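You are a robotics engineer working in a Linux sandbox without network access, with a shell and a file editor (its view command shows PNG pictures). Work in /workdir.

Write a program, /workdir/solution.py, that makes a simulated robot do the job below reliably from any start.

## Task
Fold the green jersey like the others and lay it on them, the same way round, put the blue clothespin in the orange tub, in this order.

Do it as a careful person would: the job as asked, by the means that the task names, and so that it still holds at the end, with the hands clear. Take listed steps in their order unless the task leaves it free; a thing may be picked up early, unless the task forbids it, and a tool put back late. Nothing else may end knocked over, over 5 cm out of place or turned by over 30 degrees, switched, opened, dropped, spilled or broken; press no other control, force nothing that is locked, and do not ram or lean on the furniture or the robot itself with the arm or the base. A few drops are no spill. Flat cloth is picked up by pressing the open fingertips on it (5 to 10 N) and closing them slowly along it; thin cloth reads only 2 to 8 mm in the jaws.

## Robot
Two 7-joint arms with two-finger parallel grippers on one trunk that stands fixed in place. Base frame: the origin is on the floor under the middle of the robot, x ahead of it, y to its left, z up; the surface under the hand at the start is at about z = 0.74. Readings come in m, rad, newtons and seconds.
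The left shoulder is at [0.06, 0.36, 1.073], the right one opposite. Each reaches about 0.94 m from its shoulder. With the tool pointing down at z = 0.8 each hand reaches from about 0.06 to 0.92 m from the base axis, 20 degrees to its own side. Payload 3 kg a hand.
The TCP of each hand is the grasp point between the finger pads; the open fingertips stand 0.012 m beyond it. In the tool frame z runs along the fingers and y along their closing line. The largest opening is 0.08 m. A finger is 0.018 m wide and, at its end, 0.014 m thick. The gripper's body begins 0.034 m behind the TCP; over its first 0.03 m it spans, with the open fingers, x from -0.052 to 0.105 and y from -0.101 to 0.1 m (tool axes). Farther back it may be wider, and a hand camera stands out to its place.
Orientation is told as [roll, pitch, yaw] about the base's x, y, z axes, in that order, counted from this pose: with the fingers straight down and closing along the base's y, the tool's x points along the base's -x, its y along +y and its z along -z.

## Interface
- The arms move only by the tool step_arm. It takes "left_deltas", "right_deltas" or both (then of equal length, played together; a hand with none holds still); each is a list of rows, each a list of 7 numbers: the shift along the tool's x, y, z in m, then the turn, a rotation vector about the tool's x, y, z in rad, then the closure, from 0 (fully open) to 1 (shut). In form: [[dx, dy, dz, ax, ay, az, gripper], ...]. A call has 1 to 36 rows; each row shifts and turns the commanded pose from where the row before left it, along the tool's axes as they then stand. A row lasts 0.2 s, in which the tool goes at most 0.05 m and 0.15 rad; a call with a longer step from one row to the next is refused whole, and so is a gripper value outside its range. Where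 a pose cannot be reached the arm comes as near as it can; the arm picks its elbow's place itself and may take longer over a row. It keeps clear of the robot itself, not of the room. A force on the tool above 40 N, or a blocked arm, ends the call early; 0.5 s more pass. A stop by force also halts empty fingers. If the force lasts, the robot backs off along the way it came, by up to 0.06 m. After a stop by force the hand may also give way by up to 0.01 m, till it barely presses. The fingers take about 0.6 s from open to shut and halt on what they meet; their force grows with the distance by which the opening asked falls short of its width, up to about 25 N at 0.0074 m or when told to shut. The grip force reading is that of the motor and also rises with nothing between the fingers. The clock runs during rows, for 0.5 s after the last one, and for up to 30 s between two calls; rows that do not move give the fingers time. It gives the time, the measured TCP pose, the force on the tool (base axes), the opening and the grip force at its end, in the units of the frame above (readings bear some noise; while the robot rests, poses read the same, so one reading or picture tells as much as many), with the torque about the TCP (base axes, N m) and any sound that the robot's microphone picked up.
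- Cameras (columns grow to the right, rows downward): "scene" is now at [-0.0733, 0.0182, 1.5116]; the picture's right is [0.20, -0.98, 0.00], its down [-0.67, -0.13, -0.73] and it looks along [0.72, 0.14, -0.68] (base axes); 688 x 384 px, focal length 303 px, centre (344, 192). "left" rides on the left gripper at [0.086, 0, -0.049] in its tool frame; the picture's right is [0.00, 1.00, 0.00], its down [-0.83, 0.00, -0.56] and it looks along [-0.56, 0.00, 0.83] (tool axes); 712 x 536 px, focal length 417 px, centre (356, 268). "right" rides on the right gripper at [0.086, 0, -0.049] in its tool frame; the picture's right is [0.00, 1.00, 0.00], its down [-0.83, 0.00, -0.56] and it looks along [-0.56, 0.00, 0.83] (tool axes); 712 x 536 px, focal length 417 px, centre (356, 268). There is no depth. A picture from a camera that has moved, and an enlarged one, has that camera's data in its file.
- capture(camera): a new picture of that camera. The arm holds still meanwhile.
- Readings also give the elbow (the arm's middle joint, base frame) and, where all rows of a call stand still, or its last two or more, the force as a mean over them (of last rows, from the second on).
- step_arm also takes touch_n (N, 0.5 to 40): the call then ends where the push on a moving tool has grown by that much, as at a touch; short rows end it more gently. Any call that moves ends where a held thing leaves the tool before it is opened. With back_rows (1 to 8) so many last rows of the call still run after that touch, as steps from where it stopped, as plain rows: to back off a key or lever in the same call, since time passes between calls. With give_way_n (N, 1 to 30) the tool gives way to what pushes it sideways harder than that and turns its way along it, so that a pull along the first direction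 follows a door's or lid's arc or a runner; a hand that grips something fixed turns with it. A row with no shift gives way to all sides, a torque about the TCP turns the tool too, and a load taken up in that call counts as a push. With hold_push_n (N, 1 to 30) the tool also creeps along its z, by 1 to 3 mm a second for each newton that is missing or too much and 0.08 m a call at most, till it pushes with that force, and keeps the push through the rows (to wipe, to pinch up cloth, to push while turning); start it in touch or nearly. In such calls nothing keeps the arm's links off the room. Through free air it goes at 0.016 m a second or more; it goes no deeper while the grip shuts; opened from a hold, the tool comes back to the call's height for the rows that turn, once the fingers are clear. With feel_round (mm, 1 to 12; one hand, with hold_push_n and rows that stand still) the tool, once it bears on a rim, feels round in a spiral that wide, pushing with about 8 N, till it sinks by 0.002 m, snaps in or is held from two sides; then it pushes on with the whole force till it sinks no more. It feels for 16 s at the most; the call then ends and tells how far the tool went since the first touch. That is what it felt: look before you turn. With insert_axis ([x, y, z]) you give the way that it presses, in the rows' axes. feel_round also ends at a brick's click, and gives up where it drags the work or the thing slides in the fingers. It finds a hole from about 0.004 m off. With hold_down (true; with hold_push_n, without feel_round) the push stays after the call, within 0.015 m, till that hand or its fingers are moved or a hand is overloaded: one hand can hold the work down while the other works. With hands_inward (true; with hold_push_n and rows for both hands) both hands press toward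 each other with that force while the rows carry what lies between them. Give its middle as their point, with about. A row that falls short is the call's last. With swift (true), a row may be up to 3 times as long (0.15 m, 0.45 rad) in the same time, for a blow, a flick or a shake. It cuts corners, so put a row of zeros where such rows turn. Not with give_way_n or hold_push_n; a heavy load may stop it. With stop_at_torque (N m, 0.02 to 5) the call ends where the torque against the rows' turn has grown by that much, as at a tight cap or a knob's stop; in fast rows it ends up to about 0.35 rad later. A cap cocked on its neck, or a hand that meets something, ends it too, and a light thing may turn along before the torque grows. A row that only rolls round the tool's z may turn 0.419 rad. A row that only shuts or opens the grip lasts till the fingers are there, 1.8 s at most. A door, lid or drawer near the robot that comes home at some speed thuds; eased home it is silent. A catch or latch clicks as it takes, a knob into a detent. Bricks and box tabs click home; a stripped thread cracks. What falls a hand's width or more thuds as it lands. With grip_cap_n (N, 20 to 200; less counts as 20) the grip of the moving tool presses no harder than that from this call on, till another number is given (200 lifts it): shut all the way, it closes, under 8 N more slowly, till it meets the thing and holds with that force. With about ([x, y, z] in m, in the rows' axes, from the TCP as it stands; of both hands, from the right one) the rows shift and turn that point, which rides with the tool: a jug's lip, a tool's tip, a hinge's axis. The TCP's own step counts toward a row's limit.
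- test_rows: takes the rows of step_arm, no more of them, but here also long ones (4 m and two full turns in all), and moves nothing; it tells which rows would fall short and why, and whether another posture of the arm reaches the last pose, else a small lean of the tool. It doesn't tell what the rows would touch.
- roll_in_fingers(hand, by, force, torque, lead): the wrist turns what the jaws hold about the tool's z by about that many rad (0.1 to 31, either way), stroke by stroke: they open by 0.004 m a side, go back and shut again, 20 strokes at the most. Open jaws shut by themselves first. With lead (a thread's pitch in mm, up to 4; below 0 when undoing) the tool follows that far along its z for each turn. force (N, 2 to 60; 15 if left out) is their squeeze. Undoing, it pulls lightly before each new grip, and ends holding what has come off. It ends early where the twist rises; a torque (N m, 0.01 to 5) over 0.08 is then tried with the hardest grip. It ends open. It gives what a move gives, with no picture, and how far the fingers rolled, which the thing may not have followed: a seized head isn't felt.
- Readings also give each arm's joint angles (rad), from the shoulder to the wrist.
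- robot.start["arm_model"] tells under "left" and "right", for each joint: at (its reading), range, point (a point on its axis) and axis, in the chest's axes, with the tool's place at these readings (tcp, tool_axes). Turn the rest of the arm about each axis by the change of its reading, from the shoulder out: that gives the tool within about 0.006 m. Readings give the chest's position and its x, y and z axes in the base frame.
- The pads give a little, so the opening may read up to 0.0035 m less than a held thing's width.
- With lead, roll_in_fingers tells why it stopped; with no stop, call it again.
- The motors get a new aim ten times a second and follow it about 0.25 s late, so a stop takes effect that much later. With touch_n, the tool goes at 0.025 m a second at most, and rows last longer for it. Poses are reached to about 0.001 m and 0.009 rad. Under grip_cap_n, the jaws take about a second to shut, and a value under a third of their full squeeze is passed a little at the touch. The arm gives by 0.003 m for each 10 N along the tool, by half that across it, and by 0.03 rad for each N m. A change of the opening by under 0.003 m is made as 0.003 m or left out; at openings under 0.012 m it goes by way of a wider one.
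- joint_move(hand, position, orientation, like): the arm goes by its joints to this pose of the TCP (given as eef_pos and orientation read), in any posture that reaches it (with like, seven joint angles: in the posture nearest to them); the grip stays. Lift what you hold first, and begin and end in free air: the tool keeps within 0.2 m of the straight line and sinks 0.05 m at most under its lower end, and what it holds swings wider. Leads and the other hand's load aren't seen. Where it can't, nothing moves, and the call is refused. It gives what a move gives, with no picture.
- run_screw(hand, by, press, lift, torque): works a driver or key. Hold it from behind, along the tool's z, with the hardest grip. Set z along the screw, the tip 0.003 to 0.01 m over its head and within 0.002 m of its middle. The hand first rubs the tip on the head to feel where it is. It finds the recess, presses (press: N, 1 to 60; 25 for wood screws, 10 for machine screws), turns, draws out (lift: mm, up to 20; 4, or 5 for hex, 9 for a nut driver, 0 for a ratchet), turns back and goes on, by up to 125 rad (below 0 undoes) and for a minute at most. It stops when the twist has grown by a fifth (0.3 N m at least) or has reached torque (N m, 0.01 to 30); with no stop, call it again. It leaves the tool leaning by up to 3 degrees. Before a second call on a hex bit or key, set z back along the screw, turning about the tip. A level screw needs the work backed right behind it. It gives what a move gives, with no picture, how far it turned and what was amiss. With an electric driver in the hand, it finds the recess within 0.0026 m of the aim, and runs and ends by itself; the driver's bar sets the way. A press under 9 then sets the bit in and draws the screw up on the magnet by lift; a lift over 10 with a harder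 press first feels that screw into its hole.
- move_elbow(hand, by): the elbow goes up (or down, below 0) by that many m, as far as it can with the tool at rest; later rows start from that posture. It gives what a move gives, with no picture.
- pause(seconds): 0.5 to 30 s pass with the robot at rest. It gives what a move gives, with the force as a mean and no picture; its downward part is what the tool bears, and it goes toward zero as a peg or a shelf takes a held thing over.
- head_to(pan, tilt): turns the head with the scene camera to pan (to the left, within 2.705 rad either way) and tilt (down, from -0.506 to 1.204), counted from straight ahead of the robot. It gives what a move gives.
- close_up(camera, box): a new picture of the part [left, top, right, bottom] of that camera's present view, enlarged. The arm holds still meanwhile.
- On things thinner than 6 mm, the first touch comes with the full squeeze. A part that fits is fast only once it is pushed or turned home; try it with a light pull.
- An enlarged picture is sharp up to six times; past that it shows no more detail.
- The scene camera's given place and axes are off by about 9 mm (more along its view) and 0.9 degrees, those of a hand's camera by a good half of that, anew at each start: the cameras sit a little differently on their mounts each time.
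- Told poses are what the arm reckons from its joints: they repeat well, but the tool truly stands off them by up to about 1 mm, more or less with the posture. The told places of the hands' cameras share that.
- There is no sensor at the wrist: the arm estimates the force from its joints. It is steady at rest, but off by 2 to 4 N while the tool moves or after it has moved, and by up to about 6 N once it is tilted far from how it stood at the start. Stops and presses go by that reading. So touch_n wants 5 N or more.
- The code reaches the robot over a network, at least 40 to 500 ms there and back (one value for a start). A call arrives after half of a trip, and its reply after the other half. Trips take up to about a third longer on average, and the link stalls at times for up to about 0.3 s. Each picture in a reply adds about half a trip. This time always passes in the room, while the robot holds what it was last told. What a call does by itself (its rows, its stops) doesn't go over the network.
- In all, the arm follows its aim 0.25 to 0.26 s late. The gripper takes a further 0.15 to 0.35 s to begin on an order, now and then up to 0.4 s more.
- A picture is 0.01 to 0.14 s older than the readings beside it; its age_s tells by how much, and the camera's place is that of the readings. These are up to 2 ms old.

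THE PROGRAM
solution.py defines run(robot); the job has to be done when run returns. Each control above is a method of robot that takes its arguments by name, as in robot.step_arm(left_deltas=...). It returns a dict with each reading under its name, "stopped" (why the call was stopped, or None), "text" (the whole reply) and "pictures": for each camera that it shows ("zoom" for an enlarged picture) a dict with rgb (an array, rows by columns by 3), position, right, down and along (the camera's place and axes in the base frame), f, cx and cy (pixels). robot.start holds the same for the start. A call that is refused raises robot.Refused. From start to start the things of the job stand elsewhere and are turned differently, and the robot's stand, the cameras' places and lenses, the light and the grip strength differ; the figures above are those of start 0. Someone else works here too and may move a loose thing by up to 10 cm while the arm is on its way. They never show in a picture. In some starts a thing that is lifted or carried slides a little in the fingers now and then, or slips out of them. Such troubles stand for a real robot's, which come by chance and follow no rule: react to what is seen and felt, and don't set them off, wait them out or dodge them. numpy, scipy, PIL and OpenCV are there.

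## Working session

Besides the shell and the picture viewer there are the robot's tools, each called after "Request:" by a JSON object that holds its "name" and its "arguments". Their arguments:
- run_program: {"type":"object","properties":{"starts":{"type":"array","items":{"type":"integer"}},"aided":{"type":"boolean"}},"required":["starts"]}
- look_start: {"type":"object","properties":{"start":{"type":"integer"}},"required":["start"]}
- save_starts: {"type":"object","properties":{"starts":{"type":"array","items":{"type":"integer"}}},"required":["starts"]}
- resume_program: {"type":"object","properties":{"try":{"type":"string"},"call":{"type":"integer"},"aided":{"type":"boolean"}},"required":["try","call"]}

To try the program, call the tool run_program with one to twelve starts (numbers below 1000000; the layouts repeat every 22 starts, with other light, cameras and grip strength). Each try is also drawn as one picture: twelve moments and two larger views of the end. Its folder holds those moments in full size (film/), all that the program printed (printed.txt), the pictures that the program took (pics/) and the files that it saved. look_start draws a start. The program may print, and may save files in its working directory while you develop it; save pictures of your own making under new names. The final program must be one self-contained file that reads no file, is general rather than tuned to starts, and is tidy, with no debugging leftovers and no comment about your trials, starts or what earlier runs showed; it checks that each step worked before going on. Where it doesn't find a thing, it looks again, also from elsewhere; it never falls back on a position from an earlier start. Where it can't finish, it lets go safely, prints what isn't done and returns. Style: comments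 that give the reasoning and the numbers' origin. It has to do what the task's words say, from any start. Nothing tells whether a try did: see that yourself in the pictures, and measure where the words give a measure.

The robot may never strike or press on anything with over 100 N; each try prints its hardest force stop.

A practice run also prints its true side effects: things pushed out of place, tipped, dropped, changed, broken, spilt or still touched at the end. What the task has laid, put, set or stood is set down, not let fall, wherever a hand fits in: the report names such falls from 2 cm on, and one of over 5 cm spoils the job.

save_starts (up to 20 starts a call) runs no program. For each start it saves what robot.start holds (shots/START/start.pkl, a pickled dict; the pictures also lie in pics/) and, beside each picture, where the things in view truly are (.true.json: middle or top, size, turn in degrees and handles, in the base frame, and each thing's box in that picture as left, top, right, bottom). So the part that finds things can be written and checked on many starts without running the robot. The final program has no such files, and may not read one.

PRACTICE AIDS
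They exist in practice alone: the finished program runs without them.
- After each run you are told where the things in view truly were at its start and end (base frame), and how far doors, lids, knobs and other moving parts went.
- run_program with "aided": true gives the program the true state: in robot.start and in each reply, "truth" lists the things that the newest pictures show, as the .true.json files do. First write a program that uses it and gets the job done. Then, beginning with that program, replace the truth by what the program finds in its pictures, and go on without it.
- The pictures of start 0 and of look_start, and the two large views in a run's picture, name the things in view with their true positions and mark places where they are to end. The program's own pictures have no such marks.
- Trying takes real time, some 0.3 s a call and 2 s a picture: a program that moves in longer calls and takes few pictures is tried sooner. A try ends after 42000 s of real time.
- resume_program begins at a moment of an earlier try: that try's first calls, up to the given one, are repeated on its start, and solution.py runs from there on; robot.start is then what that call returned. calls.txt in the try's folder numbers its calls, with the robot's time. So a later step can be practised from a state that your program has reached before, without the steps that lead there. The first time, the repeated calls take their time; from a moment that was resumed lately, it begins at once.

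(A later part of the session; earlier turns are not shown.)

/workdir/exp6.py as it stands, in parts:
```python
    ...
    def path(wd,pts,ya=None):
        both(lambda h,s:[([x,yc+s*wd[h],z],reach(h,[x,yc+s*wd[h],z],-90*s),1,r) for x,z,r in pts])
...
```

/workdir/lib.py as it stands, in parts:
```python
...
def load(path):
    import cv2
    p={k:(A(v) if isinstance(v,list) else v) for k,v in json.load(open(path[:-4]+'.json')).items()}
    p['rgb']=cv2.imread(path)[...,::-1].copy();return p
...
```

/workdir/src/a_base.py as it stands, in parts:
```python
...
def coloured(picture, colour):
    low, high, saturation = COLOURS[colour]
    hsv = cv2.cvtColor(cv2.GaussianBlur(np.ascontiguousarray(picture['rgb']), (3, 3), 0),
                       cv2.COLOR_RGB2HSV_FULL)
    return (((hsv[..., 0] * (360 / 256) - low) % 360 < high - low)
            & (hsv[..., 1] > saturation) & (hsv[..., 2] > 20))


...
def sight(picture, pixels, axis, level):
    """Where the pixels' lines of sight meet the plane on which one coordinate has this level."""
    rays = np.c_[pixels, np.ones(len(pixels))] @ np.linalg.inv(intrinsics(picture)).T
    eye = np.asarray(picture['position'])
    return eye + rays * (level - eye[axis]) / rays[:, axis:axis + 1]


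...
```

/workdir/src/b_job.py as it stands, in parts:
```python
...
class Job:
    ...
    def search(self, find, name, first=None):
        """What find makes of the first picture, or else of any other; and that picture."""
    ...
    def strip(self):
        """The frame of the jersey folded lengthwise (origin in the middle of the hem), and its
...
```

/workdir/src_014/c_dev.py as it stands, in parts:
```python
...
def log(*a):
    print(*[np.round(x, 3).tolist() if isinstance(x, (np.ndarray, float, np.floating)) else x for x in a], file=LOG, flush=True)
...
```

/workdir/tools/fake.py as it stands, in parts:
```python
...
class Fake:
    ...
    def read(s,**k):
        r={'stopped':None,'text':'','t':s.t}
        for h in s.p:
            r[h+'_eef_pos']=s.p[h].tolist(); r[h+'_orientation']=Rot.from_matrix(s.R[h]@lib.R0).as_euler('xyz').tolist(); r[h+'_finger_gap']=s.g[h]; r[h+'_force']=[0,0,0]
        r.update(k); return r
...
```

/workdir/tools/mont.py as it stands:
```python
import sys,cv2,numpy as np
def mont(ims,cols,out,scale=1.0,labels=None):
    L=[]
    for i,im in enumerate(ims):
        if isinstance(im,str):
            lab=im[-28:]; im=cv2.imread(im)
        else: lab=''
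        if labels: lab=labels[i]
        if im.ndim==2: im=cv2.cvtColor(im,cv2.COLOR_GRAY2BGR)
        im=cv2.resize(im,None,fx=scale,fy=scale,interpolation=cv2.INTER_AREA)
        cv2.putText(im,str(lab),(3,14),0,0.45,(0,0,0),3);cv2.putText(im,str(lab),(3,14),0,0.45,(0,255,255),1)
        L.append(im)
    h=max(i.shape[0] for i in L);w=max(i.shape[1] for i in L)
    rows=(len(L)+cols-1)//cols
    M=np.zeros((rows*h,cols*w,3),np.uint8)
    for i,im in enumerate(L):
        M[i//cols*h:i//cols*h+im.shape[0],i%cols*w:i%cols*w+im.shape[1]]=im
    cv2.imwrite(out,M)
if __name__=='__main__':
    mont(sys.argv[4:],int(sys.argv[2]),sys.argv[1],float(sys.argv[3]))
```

View /workdir/view/a.png

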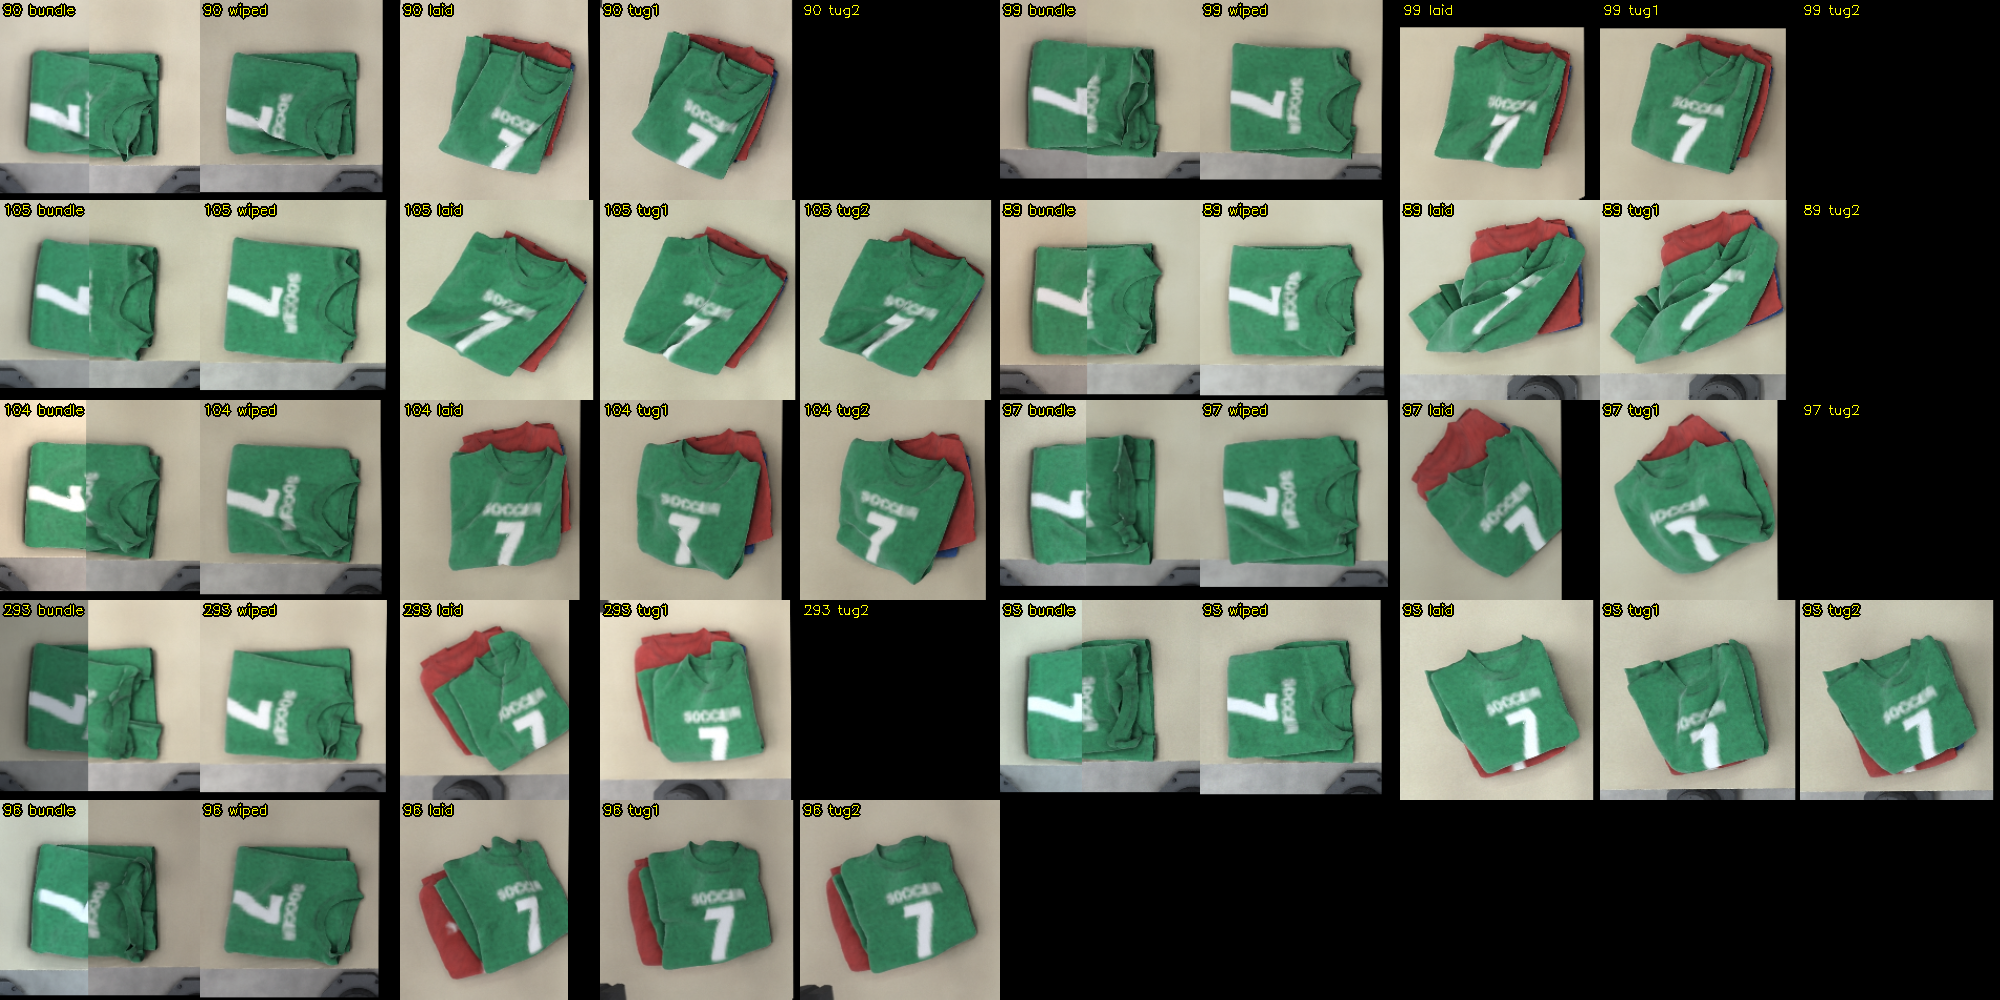

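```bash
cd /workdir; python3 - <<'E'
import sys,glob,re; sys.path.insert(0,'tools')
from mont import mont
import cv2, numpy as np
ims=[];labs=[]
for s in (94,103,90,293,93,105,96,97):
    d=f'runs/015_start{s}/'
    fs=[f for f in sorted(glob.glob(d+'top*')) if re.search('spread|flat|near|strip',f)]
    fs=fs[:5]
    for k in range(5):
        ims.append(cv2.imread(fs[k])[20:250] if k<len(fs) else np.zeros((230,300,3),np.uint8)); labs.append(f'{s} '+(fs[k].split('top')[-1][:-4] if k<len(fs) else ''))
mont(ims,5,'view/a.png',1.0,labs)
E
for s in 94 103 90 293 93 105 96 97 89 99 104 106; do echo "== $s"; grep -h "take_tip/pinch\|spread/pinch\|turn_over/pinch\|near_side/pinch\|shoulders/pinch\|spread/hold_up" runs/015_start$s/log.txt | sed 's/q\[[^]]*\]//g; s/F\[[^]]*\]//g; s/real[^|]*|//; s/n[0-9]* \[[^]]*\]//g; s/#[0-9]* //; s/  */ /g; s/gap //g; s/!!.*/!!/' | tr '\n' ';' | cut -c1-420; echo; done
```

```text
== 94
take_tip/pinch l 0.004 ;spread/pinch l 0.004 ;spread/hold_up l 0.004 | r 0.0018 ;turn_over/pinch l 0.0043 | r 0.0047 ;

== 103
take_tip/pinch l 0.0034 ;spread/pinch l 0.0047 ;spread/hold_up l 0.0031 | r 0.0025 ;

== 90
take_tip/pinch l 0.0058 ;spread/pinch l 0.0044 ;spread/hold_up l 0.0041 | r 0.0027 ;turn_over/pinch l 0.0044 | r 0.0048 ;fold_near_side/pinch l 0.0041 | r 0.0051 ;take_shoulders/pinch l 0.0065 | r 0.0031 ;

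== 293
take_tip/pinch l 0.0049 ;spread/pinch l 0.0041 ;spread/hold_up l 0.004 | r 0.0023 ;turn_over/pinch l 0.0052 | r 0.0049 ;fold_near_side/pinch l 0.0031 | r 0.005 ;take_shoulders/pinch l 0.005 | r 0.004 ;

== 93
take_tip/pinch l 0.0048 ;spread/pinch l 0.0043 ;spread/hold_up l 0.0043 | r 0.0019 ;turn_over/pinch l 0.0043 | r 0.0053 ;fold_near_side/pinch l 0.0038 | r 0.0058 ;take_shoulders/pinch l 0.0019 | r 0.0 ;take_shoulders/pinch l 0.0077 | r 0.0055 ;

== 105
take_tip/pinch l 0.0036 ;spread/pinch l 0.0031 ;spread/hold_up l 0.0029 | r 0.0024 ;turn_over/pinch l 0.005 | r 0.0034 ;fold_near_side/pinch l 0.0029 | r 0.0029 ;take_shoulders/pinch l 0.0067 | r 0.0041 ;

== 96
take_tip/pinch l 0.0056 ;spread/pinch l 0.005 ;spread/hold_up l 0.0043 | r 0.0023 ;turn_over/pinch l 0.0053 | r 0.0056 ;fold_near_side/pinch l 0.0043 | r 0.0043 ;take_shoulders/pinch l 0.002 | r 0.005 ;take_shoulders/pinch l 0.0076 ;

== 97
take_tip/pinch l 0.0057 ;spread/pinch l 0.0053 ;spread/hold_up l 0.0048 | r 0.0018 ;turn_over/pinch l 0.0048 | r 0.0046 ;fold_near_side/pinch l 0.0027 | r 0.0049 ;take_shoulders/pinch l 0.0043 | r 0.005 ;

== 89
take_tip/pinch l 0.0043 ;spread/pinch l 0.0041 ;spread/hold_up l 0.0024 | r 0.0019 ;turn_over/pinch l 0.0046 | r 0.005 ;fold_near_side/pinch l 0.0053 | r 0.005 ;take_shoulders/pinch l 0.0024 | r 0.0043 ;take_shoulders/pinch l 0.007 ;

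== 99
take_tip/pinch l 0.0052 ;spread/pinch l 0.003 ;spread/hold_up l 0.003 | r 0.0022 ;turn_over/pinch l 0.0044 | r 0.0037 ;fold_near_side/pinch l 0.0037 | r 0.003 ;take_shoulders/pinch l 0.003 | r 0.0 ;take_shoulders/pinch r 0.003 ;

== 104
take_tip/pinch l 0.0032 ;spread/pinch l 0.0038 ;spread/hold_up l 0.0038 | r 0.0023 ;turn_over/pinch l 0.0043 | r 0.0052 ;fold_near_side/pinch l 0.0041 | r 0.0049 ;take_shoulders/pinch l 0.0049 | r 0.0 ;take_shoulders/pinch r 0.0041 ;

== 106
take_tip/pinch l 0.005 ;spread/pinch l 0.0046 ;spread/hold_up l 0.0046 | r 0.0026 ;turn_over/pinch l 0.0046 | r 0.005 ;fold_near_side/pinch l 0.003 | r 0.0043 ;take_shoulders/pinch l 0.0043 | r 0.0046 ;
```

View /workdir/view/a.png

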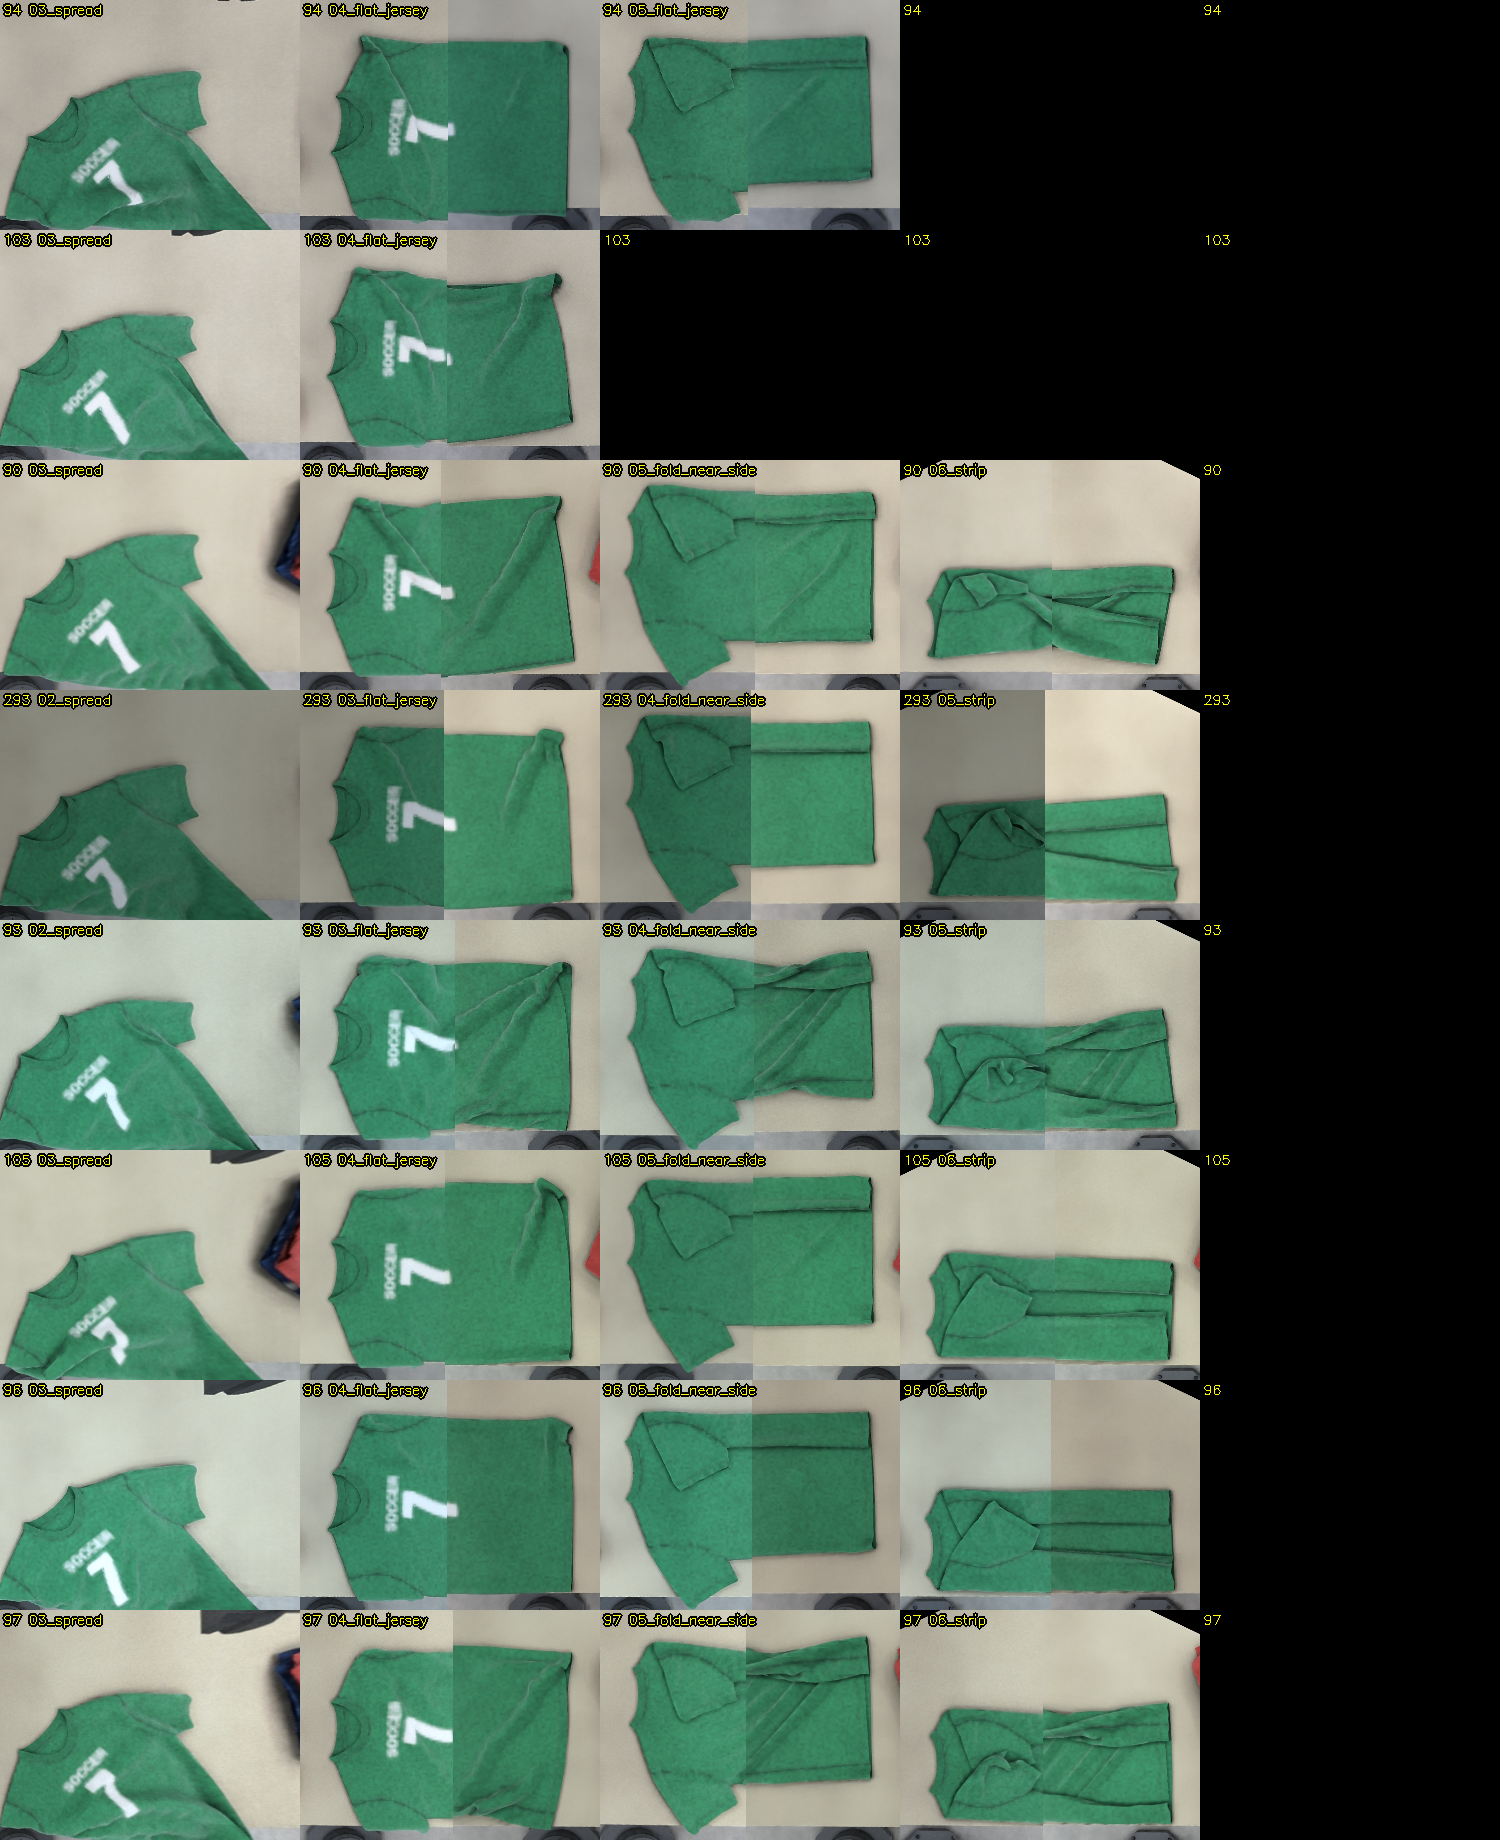

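```bash
cd /workdir; cat > tools/pic.py <<'E'
import re,glob,cv2
def pics(run,stage,cam='right'):
    """the pictures of this camera taken by calls whose log line names the stage"""
    L=[l for l in open(f'/workdir/runs/{run}/log.txt') if re.search(f'capture {cam}' if cam!='zoom' else 'close_up',l)]
    F=[f for f in sorted(glob.glob(f'/workdir/runs/{run}/pics/*_{cam}.png')) if not f.split('/')[-1].startswith('000')]
    return [f for l,f in zip(L,F) if re.search(stage,l)]
E
python3 - <<'E'
import sys; sys.path.insert(0,'tools')
from mont import mont; from pic import pics
import cv2
ims=[]
for r in ('015_start93','015_start97','014_start83'):
    for f in (pics(r,'lowest_corner')[-1:]+pics(r,'flat_jersey|near_side')[:2]):
        ims.append(cv2.imread(f)[20:470,60:660])
mont(ims,3,'view/a.png',1.1)
E
for s in 94 103 90 293 93 105 96 97 89 99 104 106; do echo "$s $(grep -A4 'flat_jersey/from_above capture right' runs/015_start$s/log.txt | grep match | sed 's/np.float64//' | cut -c1-45 | tr '\n' ' ') $(grep -B1 'spread/sweep\|_fold/spread' runs/015_start$s/log.txt | grep 'take_diag' | sed 's/q\[[^]]*\]//g; s/F\[[^]]*\]//g' | cut -c50-130)"; done
```

```text
94    match (F(0.680,-0.286 90.0), (0.7791666666    match (F(0.688,-0.292 90.9), (0.7053941908   [0.6686, 0.0001, 0.976]  gap 0.0018 
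103    match (F(0.676,-0.295 97.5), (0.6937394247  [0.6433, 0.0059, 0.9751]  gap 0.0025 
90    match (F(0.690,-0.257 93.0), (0.8266129032  [0.6685, -0.0088, 0.9677]  gap 0.0027 
293    match (F(0.680,-0.256 91.6), (0.8271604938  [0.6456, 0.0241, 0.9629]  gap 0.0023 
93    match (F(0.676,-0.234 89.1), (0.8489795918  [0.6834, -0.0145, 0.9619]  gap 0.0019 
105    match (F(0.698,-0.173 91.2), (0.9669966996  [0.6574, 0.0046, 0.9778]  gap 0.0024 
96    match (F(0.690,-0.312 91.1), (0.9846153846  [0.6559, 0.0056, 0.9759]  gap 0.0023 
97    match (F(0.684,-0.235 88.1), (0.8023715415  [0.6737, 0.0021, 0.9832]  gap 0.0018 
89    match (F(0.688,-0.129 88.5), (0.9841269841  [0.6702, -0.0096, 0.9816]  gap 0.0019 
99    match (F(0.680,-0.207 90.1), (0.9430894308   [0.6429, 0.0059, 0.9625]  gap 0.0022 
104    match (F(0.692,-0.257 91.4), (0.8938775510  [0.6569, 0.0017, 0.9639]  gap 0.0023 
106    match (F(0.692,-0.283 90.0), (0.9282868525  [0.6552, -0.0008, 0.9697]  gap 0.0026 
```

View /workdir/view/a.png

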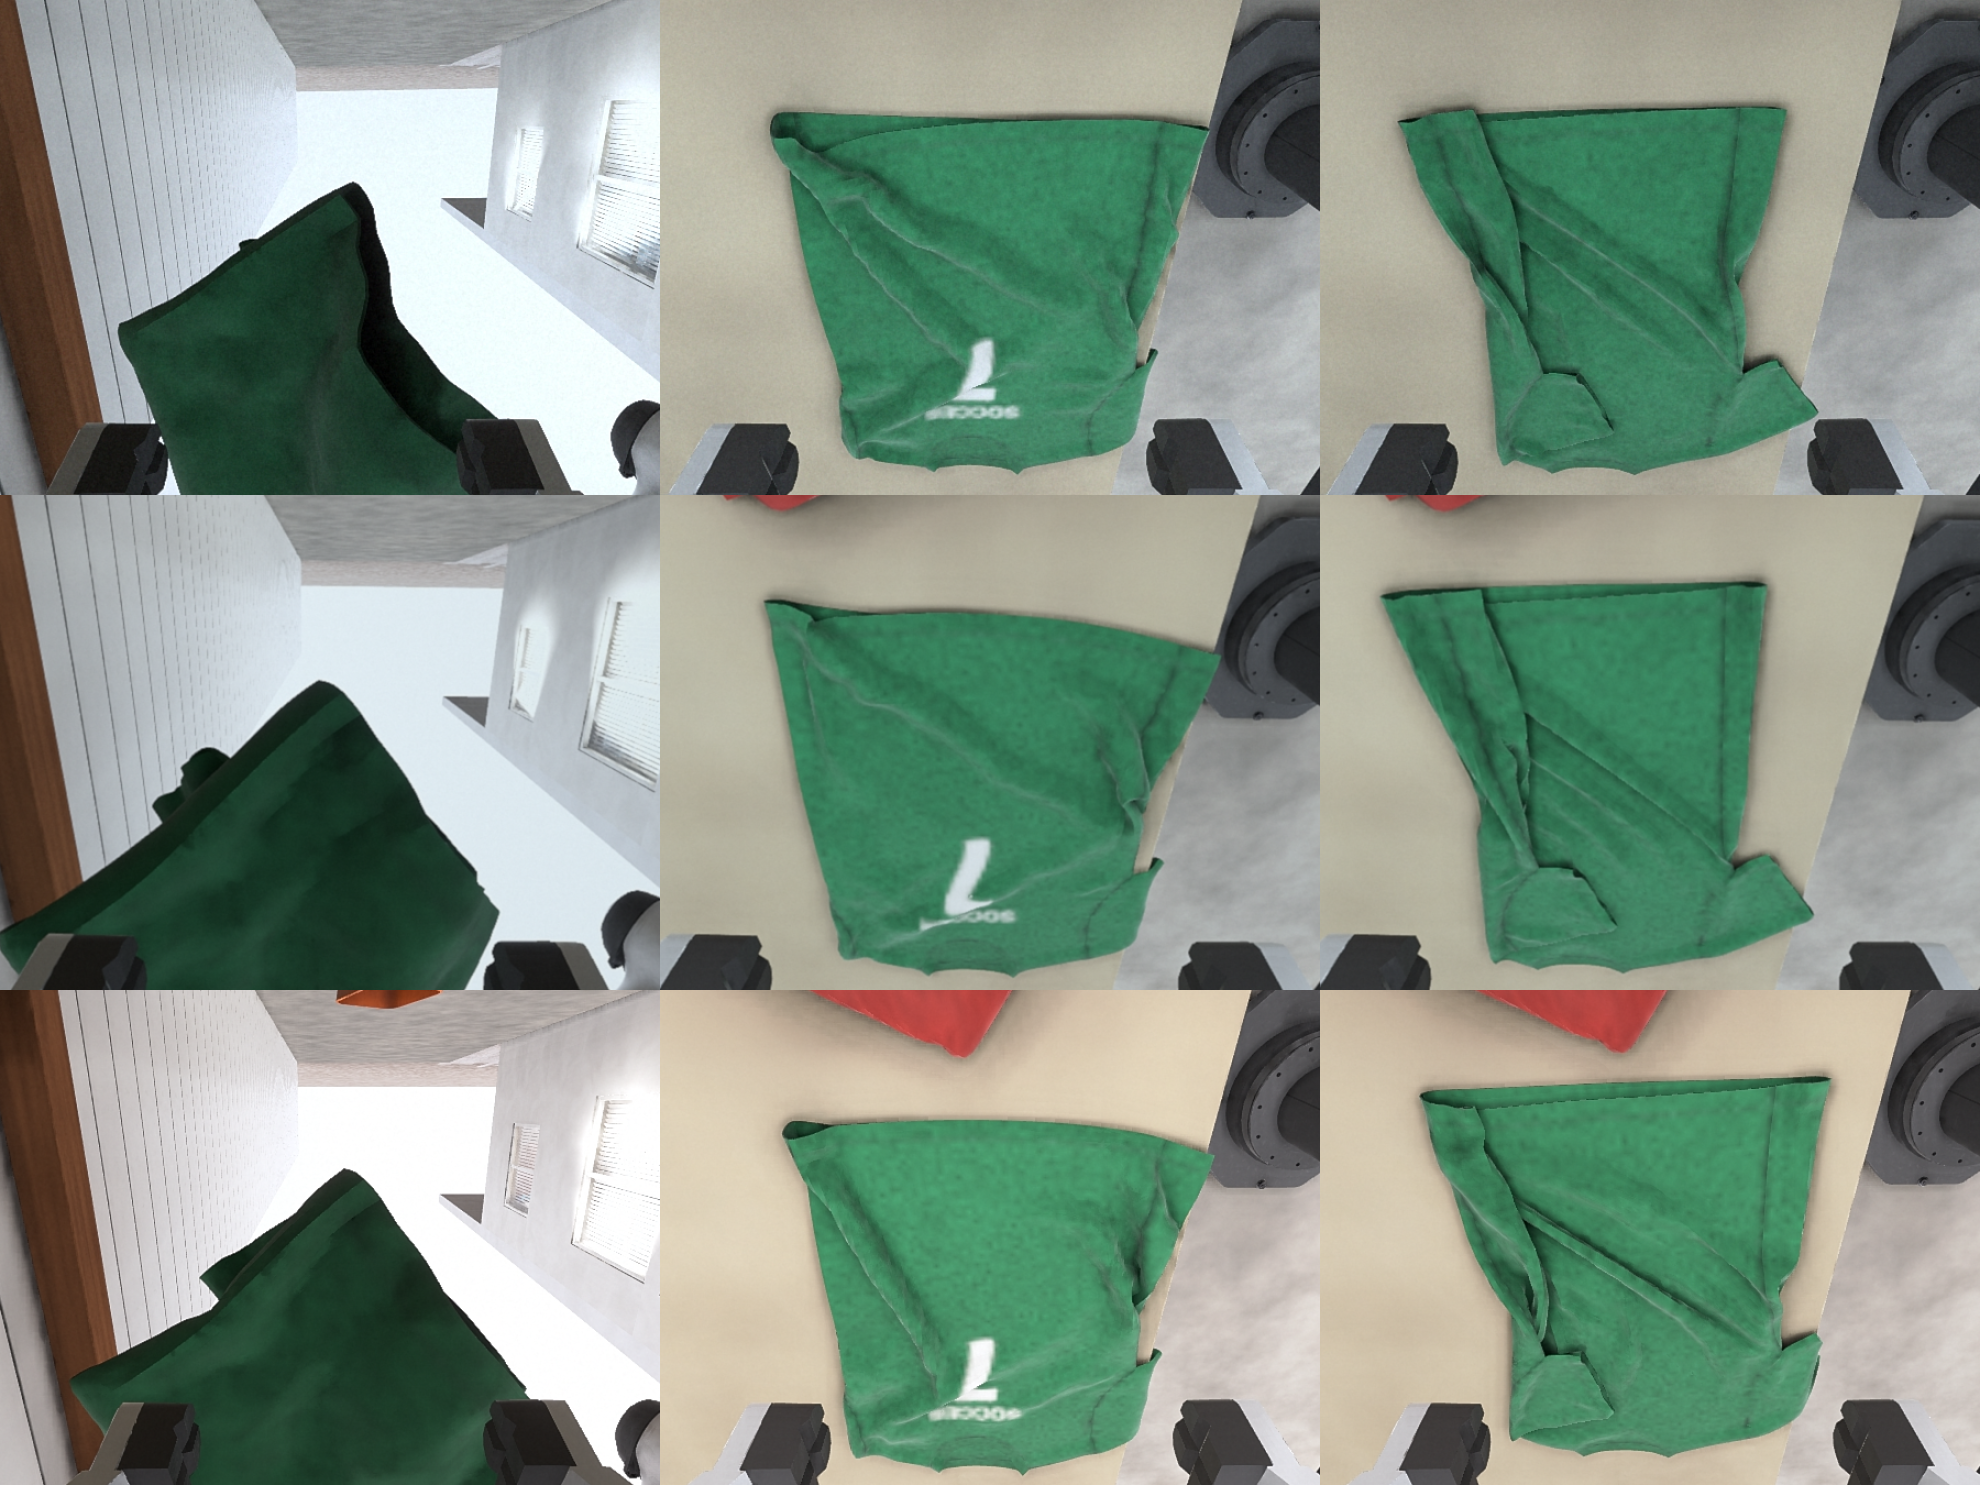

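```bash
cd /workdir; python3 - <<'E'
import sys; sys.path.insert(0,'tools')
from mont import mont; from pic import pics
import cv2,glob
ims=[];labs=[]
for r in sorted(glob.glob('runs/01[45]_*')):
    r=r[5:]
    ims.append(cv2.resize(cv2.imread(pics(r,'lowest_corner')[-1])[40:536,100:612],(250,242))); labs.append(r)
    ims.append(cv2.resize(cv2.imread(pics(r,'flat_jersey')[0])[80:460,130:650],(250,242))); labs.append('')
mont(ims,8,'view/a.png',1.0,labs)
E
grep -h "lowest \[" runs/015_start9[367]/log.txt
```

```text
   lowest [0.679, -0.027, 0.943] true [0.662, -0.028, 0.939]
   lowest [0.683, -0.022, 0.944] true [0.667, -0.024, 0.939]
   lowest [0.669, 0.0, 0.961] true [0.657, 0.012, 0.958]
   lowest [0.657, -0.003, 0.957] true [0.662, 0.009, 0.958]
   lowest [0.673, -0.016, 0.964] true [0.677, -0.008, 0.966]
   lowest [0.674, -0.005, 0.965] true [0.671, 0.004, 0.966]
```

View /workdir/view/a.png

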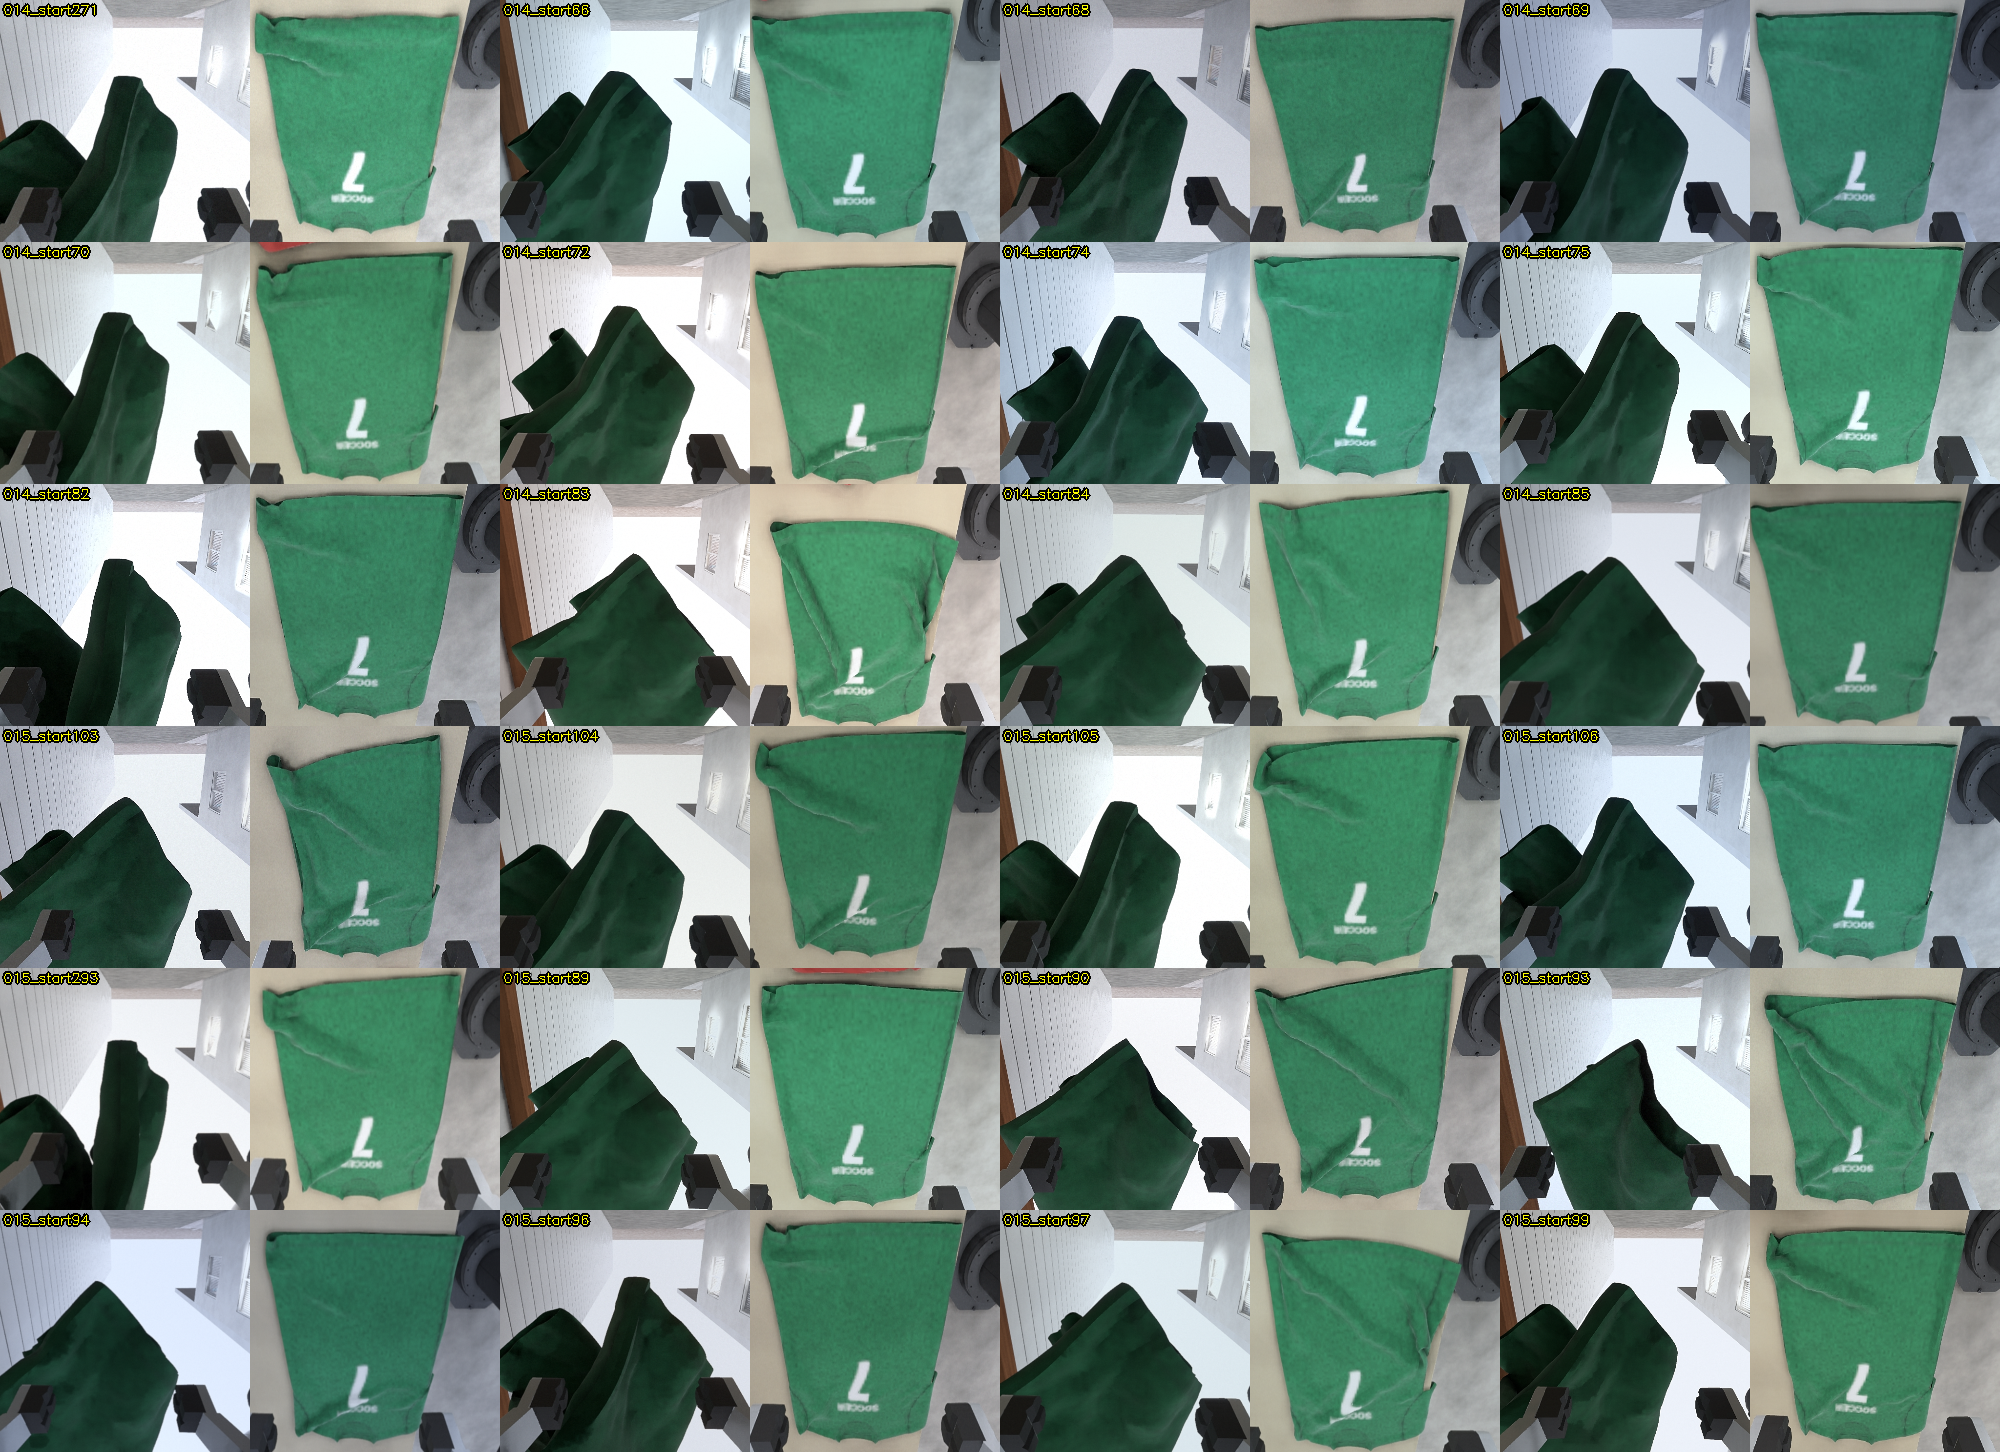

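```bash
cd /workdir; cat > /tmp/w.py <<'E'
import sys,glob; sys.path.insert(0,'/workdir'); sys.path.insert(0,'/workdir/tools')
exec(open('/workdir/src/a_base.py').read()); import lib
from pic import pics
for r in sorted(glob.glob('/workdir/runs/01[45]_*')):
    r=r.split('/')[-1]; out=[]
    for f in pics(r,'lowest_corner')[:2]:
        p=lib.load(f)
        mask=cv2.morphologyEx(np.uint8(coloured(p,'green')),cv2.MORPH_OPEN,np.ones((3,3)))
        P=sight(p,np.argwhere(mask)[:,::-1],1,0.0); P=P[abs(P[:,0]-0.66)<0.15]
        z=np.sort(P[:,2])[10]
        out+=[round(float(np.ptp(P[P[:,2]<z+h,0])),3) for h in (0.015,0.025,0.035)]
    print(r,out, '*' if r[9:] in '83 84 103 90 93 97'.split() else '')
E
python3 /tmp/w.py; python3 - <<'E'
import sys; sys.path.insert(0,'tools')
from mont import mont; from pic import pics
import cv2,glob
ims=[];labs=[]
for s in (96,90,293,104,89,99,105,93):
    r=f'015_start{s}'
    ims.append(cv2.resize(cv2.imread(glob.glob(f'runs/{r}/top*strip.png')[0])[80:240,10:290],(490,280))); labs.append(r)
    ims.append(cv2.resize(cv2.imread(pics(r,'hem_under')[0]),(372,280))); labs.append('')
mont(ims,4,'view/a.png',1.0,labs)
E
for s in 96 90 293 104 89 99 105; do echo "$s $(grep -h '^   strip' runs/015_start$s/log.txt | cut -c10-100) $(grep -A3 'hem_under_hands capture' runs/015_start$s/log.txt | grep through | grep -o 'n10 \[[^]]*\]' | tr '\n' ' ') $(grep -A3 '_fold/look\|wipe' runs/015_start$s/log.txt | grep squared | head -1)"; done
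```

```text
014_start271 [0.029, 0.035, 0.045, 0.032, 0.04, 0.109] 
014_start66 [0.04, 0.056, 0.1, 0.063, 0.088, 0.104] 
014_start68 [0.037, 0.049, 0.11, 0.038, 0.095, 0.119] 
014_start69 [0.032, 0.042, 0.114, 0.037, 0.087, 0.114] 
014_start70 [0.025, 0.027, 0.115, 0.036, 0.045, 0.119] 
014_start72 [0.035, 0.083, 0.099, 0.073, 0.087, 0.1] 
014_start74 [0.04, 0.056, 0.082, 0.038, 0.081, 0.093] 
014_start75 [0.034, 0.046, 0.062, 0.038, 0.051, 0.113] 
014_start82 [0.031, 0.041, 0.134, 0.034, 0.115, 0.139] 
014_start83 [0.036, 0.056, 0.072, 0.036, 0.064, 0.087] *
014_start84 [0.041, 0.061, 0.104, 0.038, 0.079, 0.105] *
014_start85 [0.04, 0.079, 0.103, 0.069, 0.092, 0.113] 
015_start103 [0.041, 0.062, 0.093, 0.037, 0.057, 0.09] *
015_start104 [0.036, 0.051, 0.068, 0.037, 0.05, 0.105] 
015_start105 [0.039, 0.052, 0.065, 0.037, 0.05, 0.124] 
015_start106 [0.028, 0.04, 0.108, 0.036, 0.096, 0.119] 
015_start293 [0.03, 0.034, 0.048, 0.028, 0.04, 0.047] 
015_start89 [0.038, 0.058, 0.085, 0.053, 0.076, 0.098] 
015_start90 [0.036, 0.057, 0.074, 0.037, 0.055, 0.071] *
015_start93 [0.031, 0.045, 0.06, 0.035, 0.052, 0.068] *
015_start94 [0.034, 0.053, 0.084, 0.034, 0.049, 0.08] 
015_start96 [0.031, 0.038, 0.109, 0.032, 0.093, 0.127] 
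015_start97 [0.04, 0.058, 0.087, 0.038, 0.069, 0.088] *
015_start99 [0.033, 0.047, 0.126, 0.036, 0.099, 0.122] 
96 (F(0.621,-0.306 90.3), [[-0.101, 0.099], [-0.097, 0.099], [-0.096, 0.104]], np.float64(0.49 n10 [0.701, -0.0474, 0.7764] n10 [0.542, -0.0317, 0.7752]     squared F(0.641,0.018 -93.4 0.209x0.236)
90 (F(0.632,-0.232 88.5), [[-0.099, 0.095], [-0.07, 0.086], [-0.093, 0.077]], np.float64(0.477 n10 [0.6965, -0.0761, 0.7746] n10 [0.5622, -0.0626, 0.7757]     squared F(0.627,-0.003 -91.3 0.193x0.239)
293 (F(0.620,-0.254 89.4), [[-0.098, 0.11], [-0.098, 0.09], [-0.092, 0.088]], np.float64(0.49)) n10 [0.6903, -0.0526, 0.7747] n10 [0.5477, -0.048, 0.7759]     squared F(0.628,0.015 -90.7 0.199x0.239)
104 (F(0.632,-0.250 89.1), [[-0.096, 0.1], [-0.098, 0.096], [-0.097, 0.102]], np.float64(0.501) n10 [0.7153, -0.0439, 0.7753] n10 [0.56, -0.0317, 0.7755]     squared F(0.638,0.029 -93.4 0.205x0.241)
89 (F(0.632,-0.126 90.0), [[-0.098, 0.098], [-0.098, 0.1], [-0.094, 0.102]], np.float64(0.486) n10 [0.7122, 0.0429, 0.7757] n10 [0.5558, 0.0502, 0.7755]     squared F(0.641,0.111 -90.7 0.206x0.236)
99 (F(0.615,-0.214 88.5), [[-0.105, 0.107], [-0.099, 0.097], [-0.096, 0.098]], np.float64(0.49 n10 [0.6972, -0.041, 0.776] n10 [0.5447, -0.0316, 0.7755]     squared F(0.609,0.025 -93.4 0.204x0.235)
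105 (F(0.618,-0.158 88.5), [[-0.099, 0.099], [-0.099, 0.097], [-0.102, 0.104]], np.float64(0.48 n10 [0.7082, -0.0051, 0.7748] n10 [0.5396, 0.0049, 0.7761]     squared F(0.630,0.070 -94.6 0.213x0.244)
```

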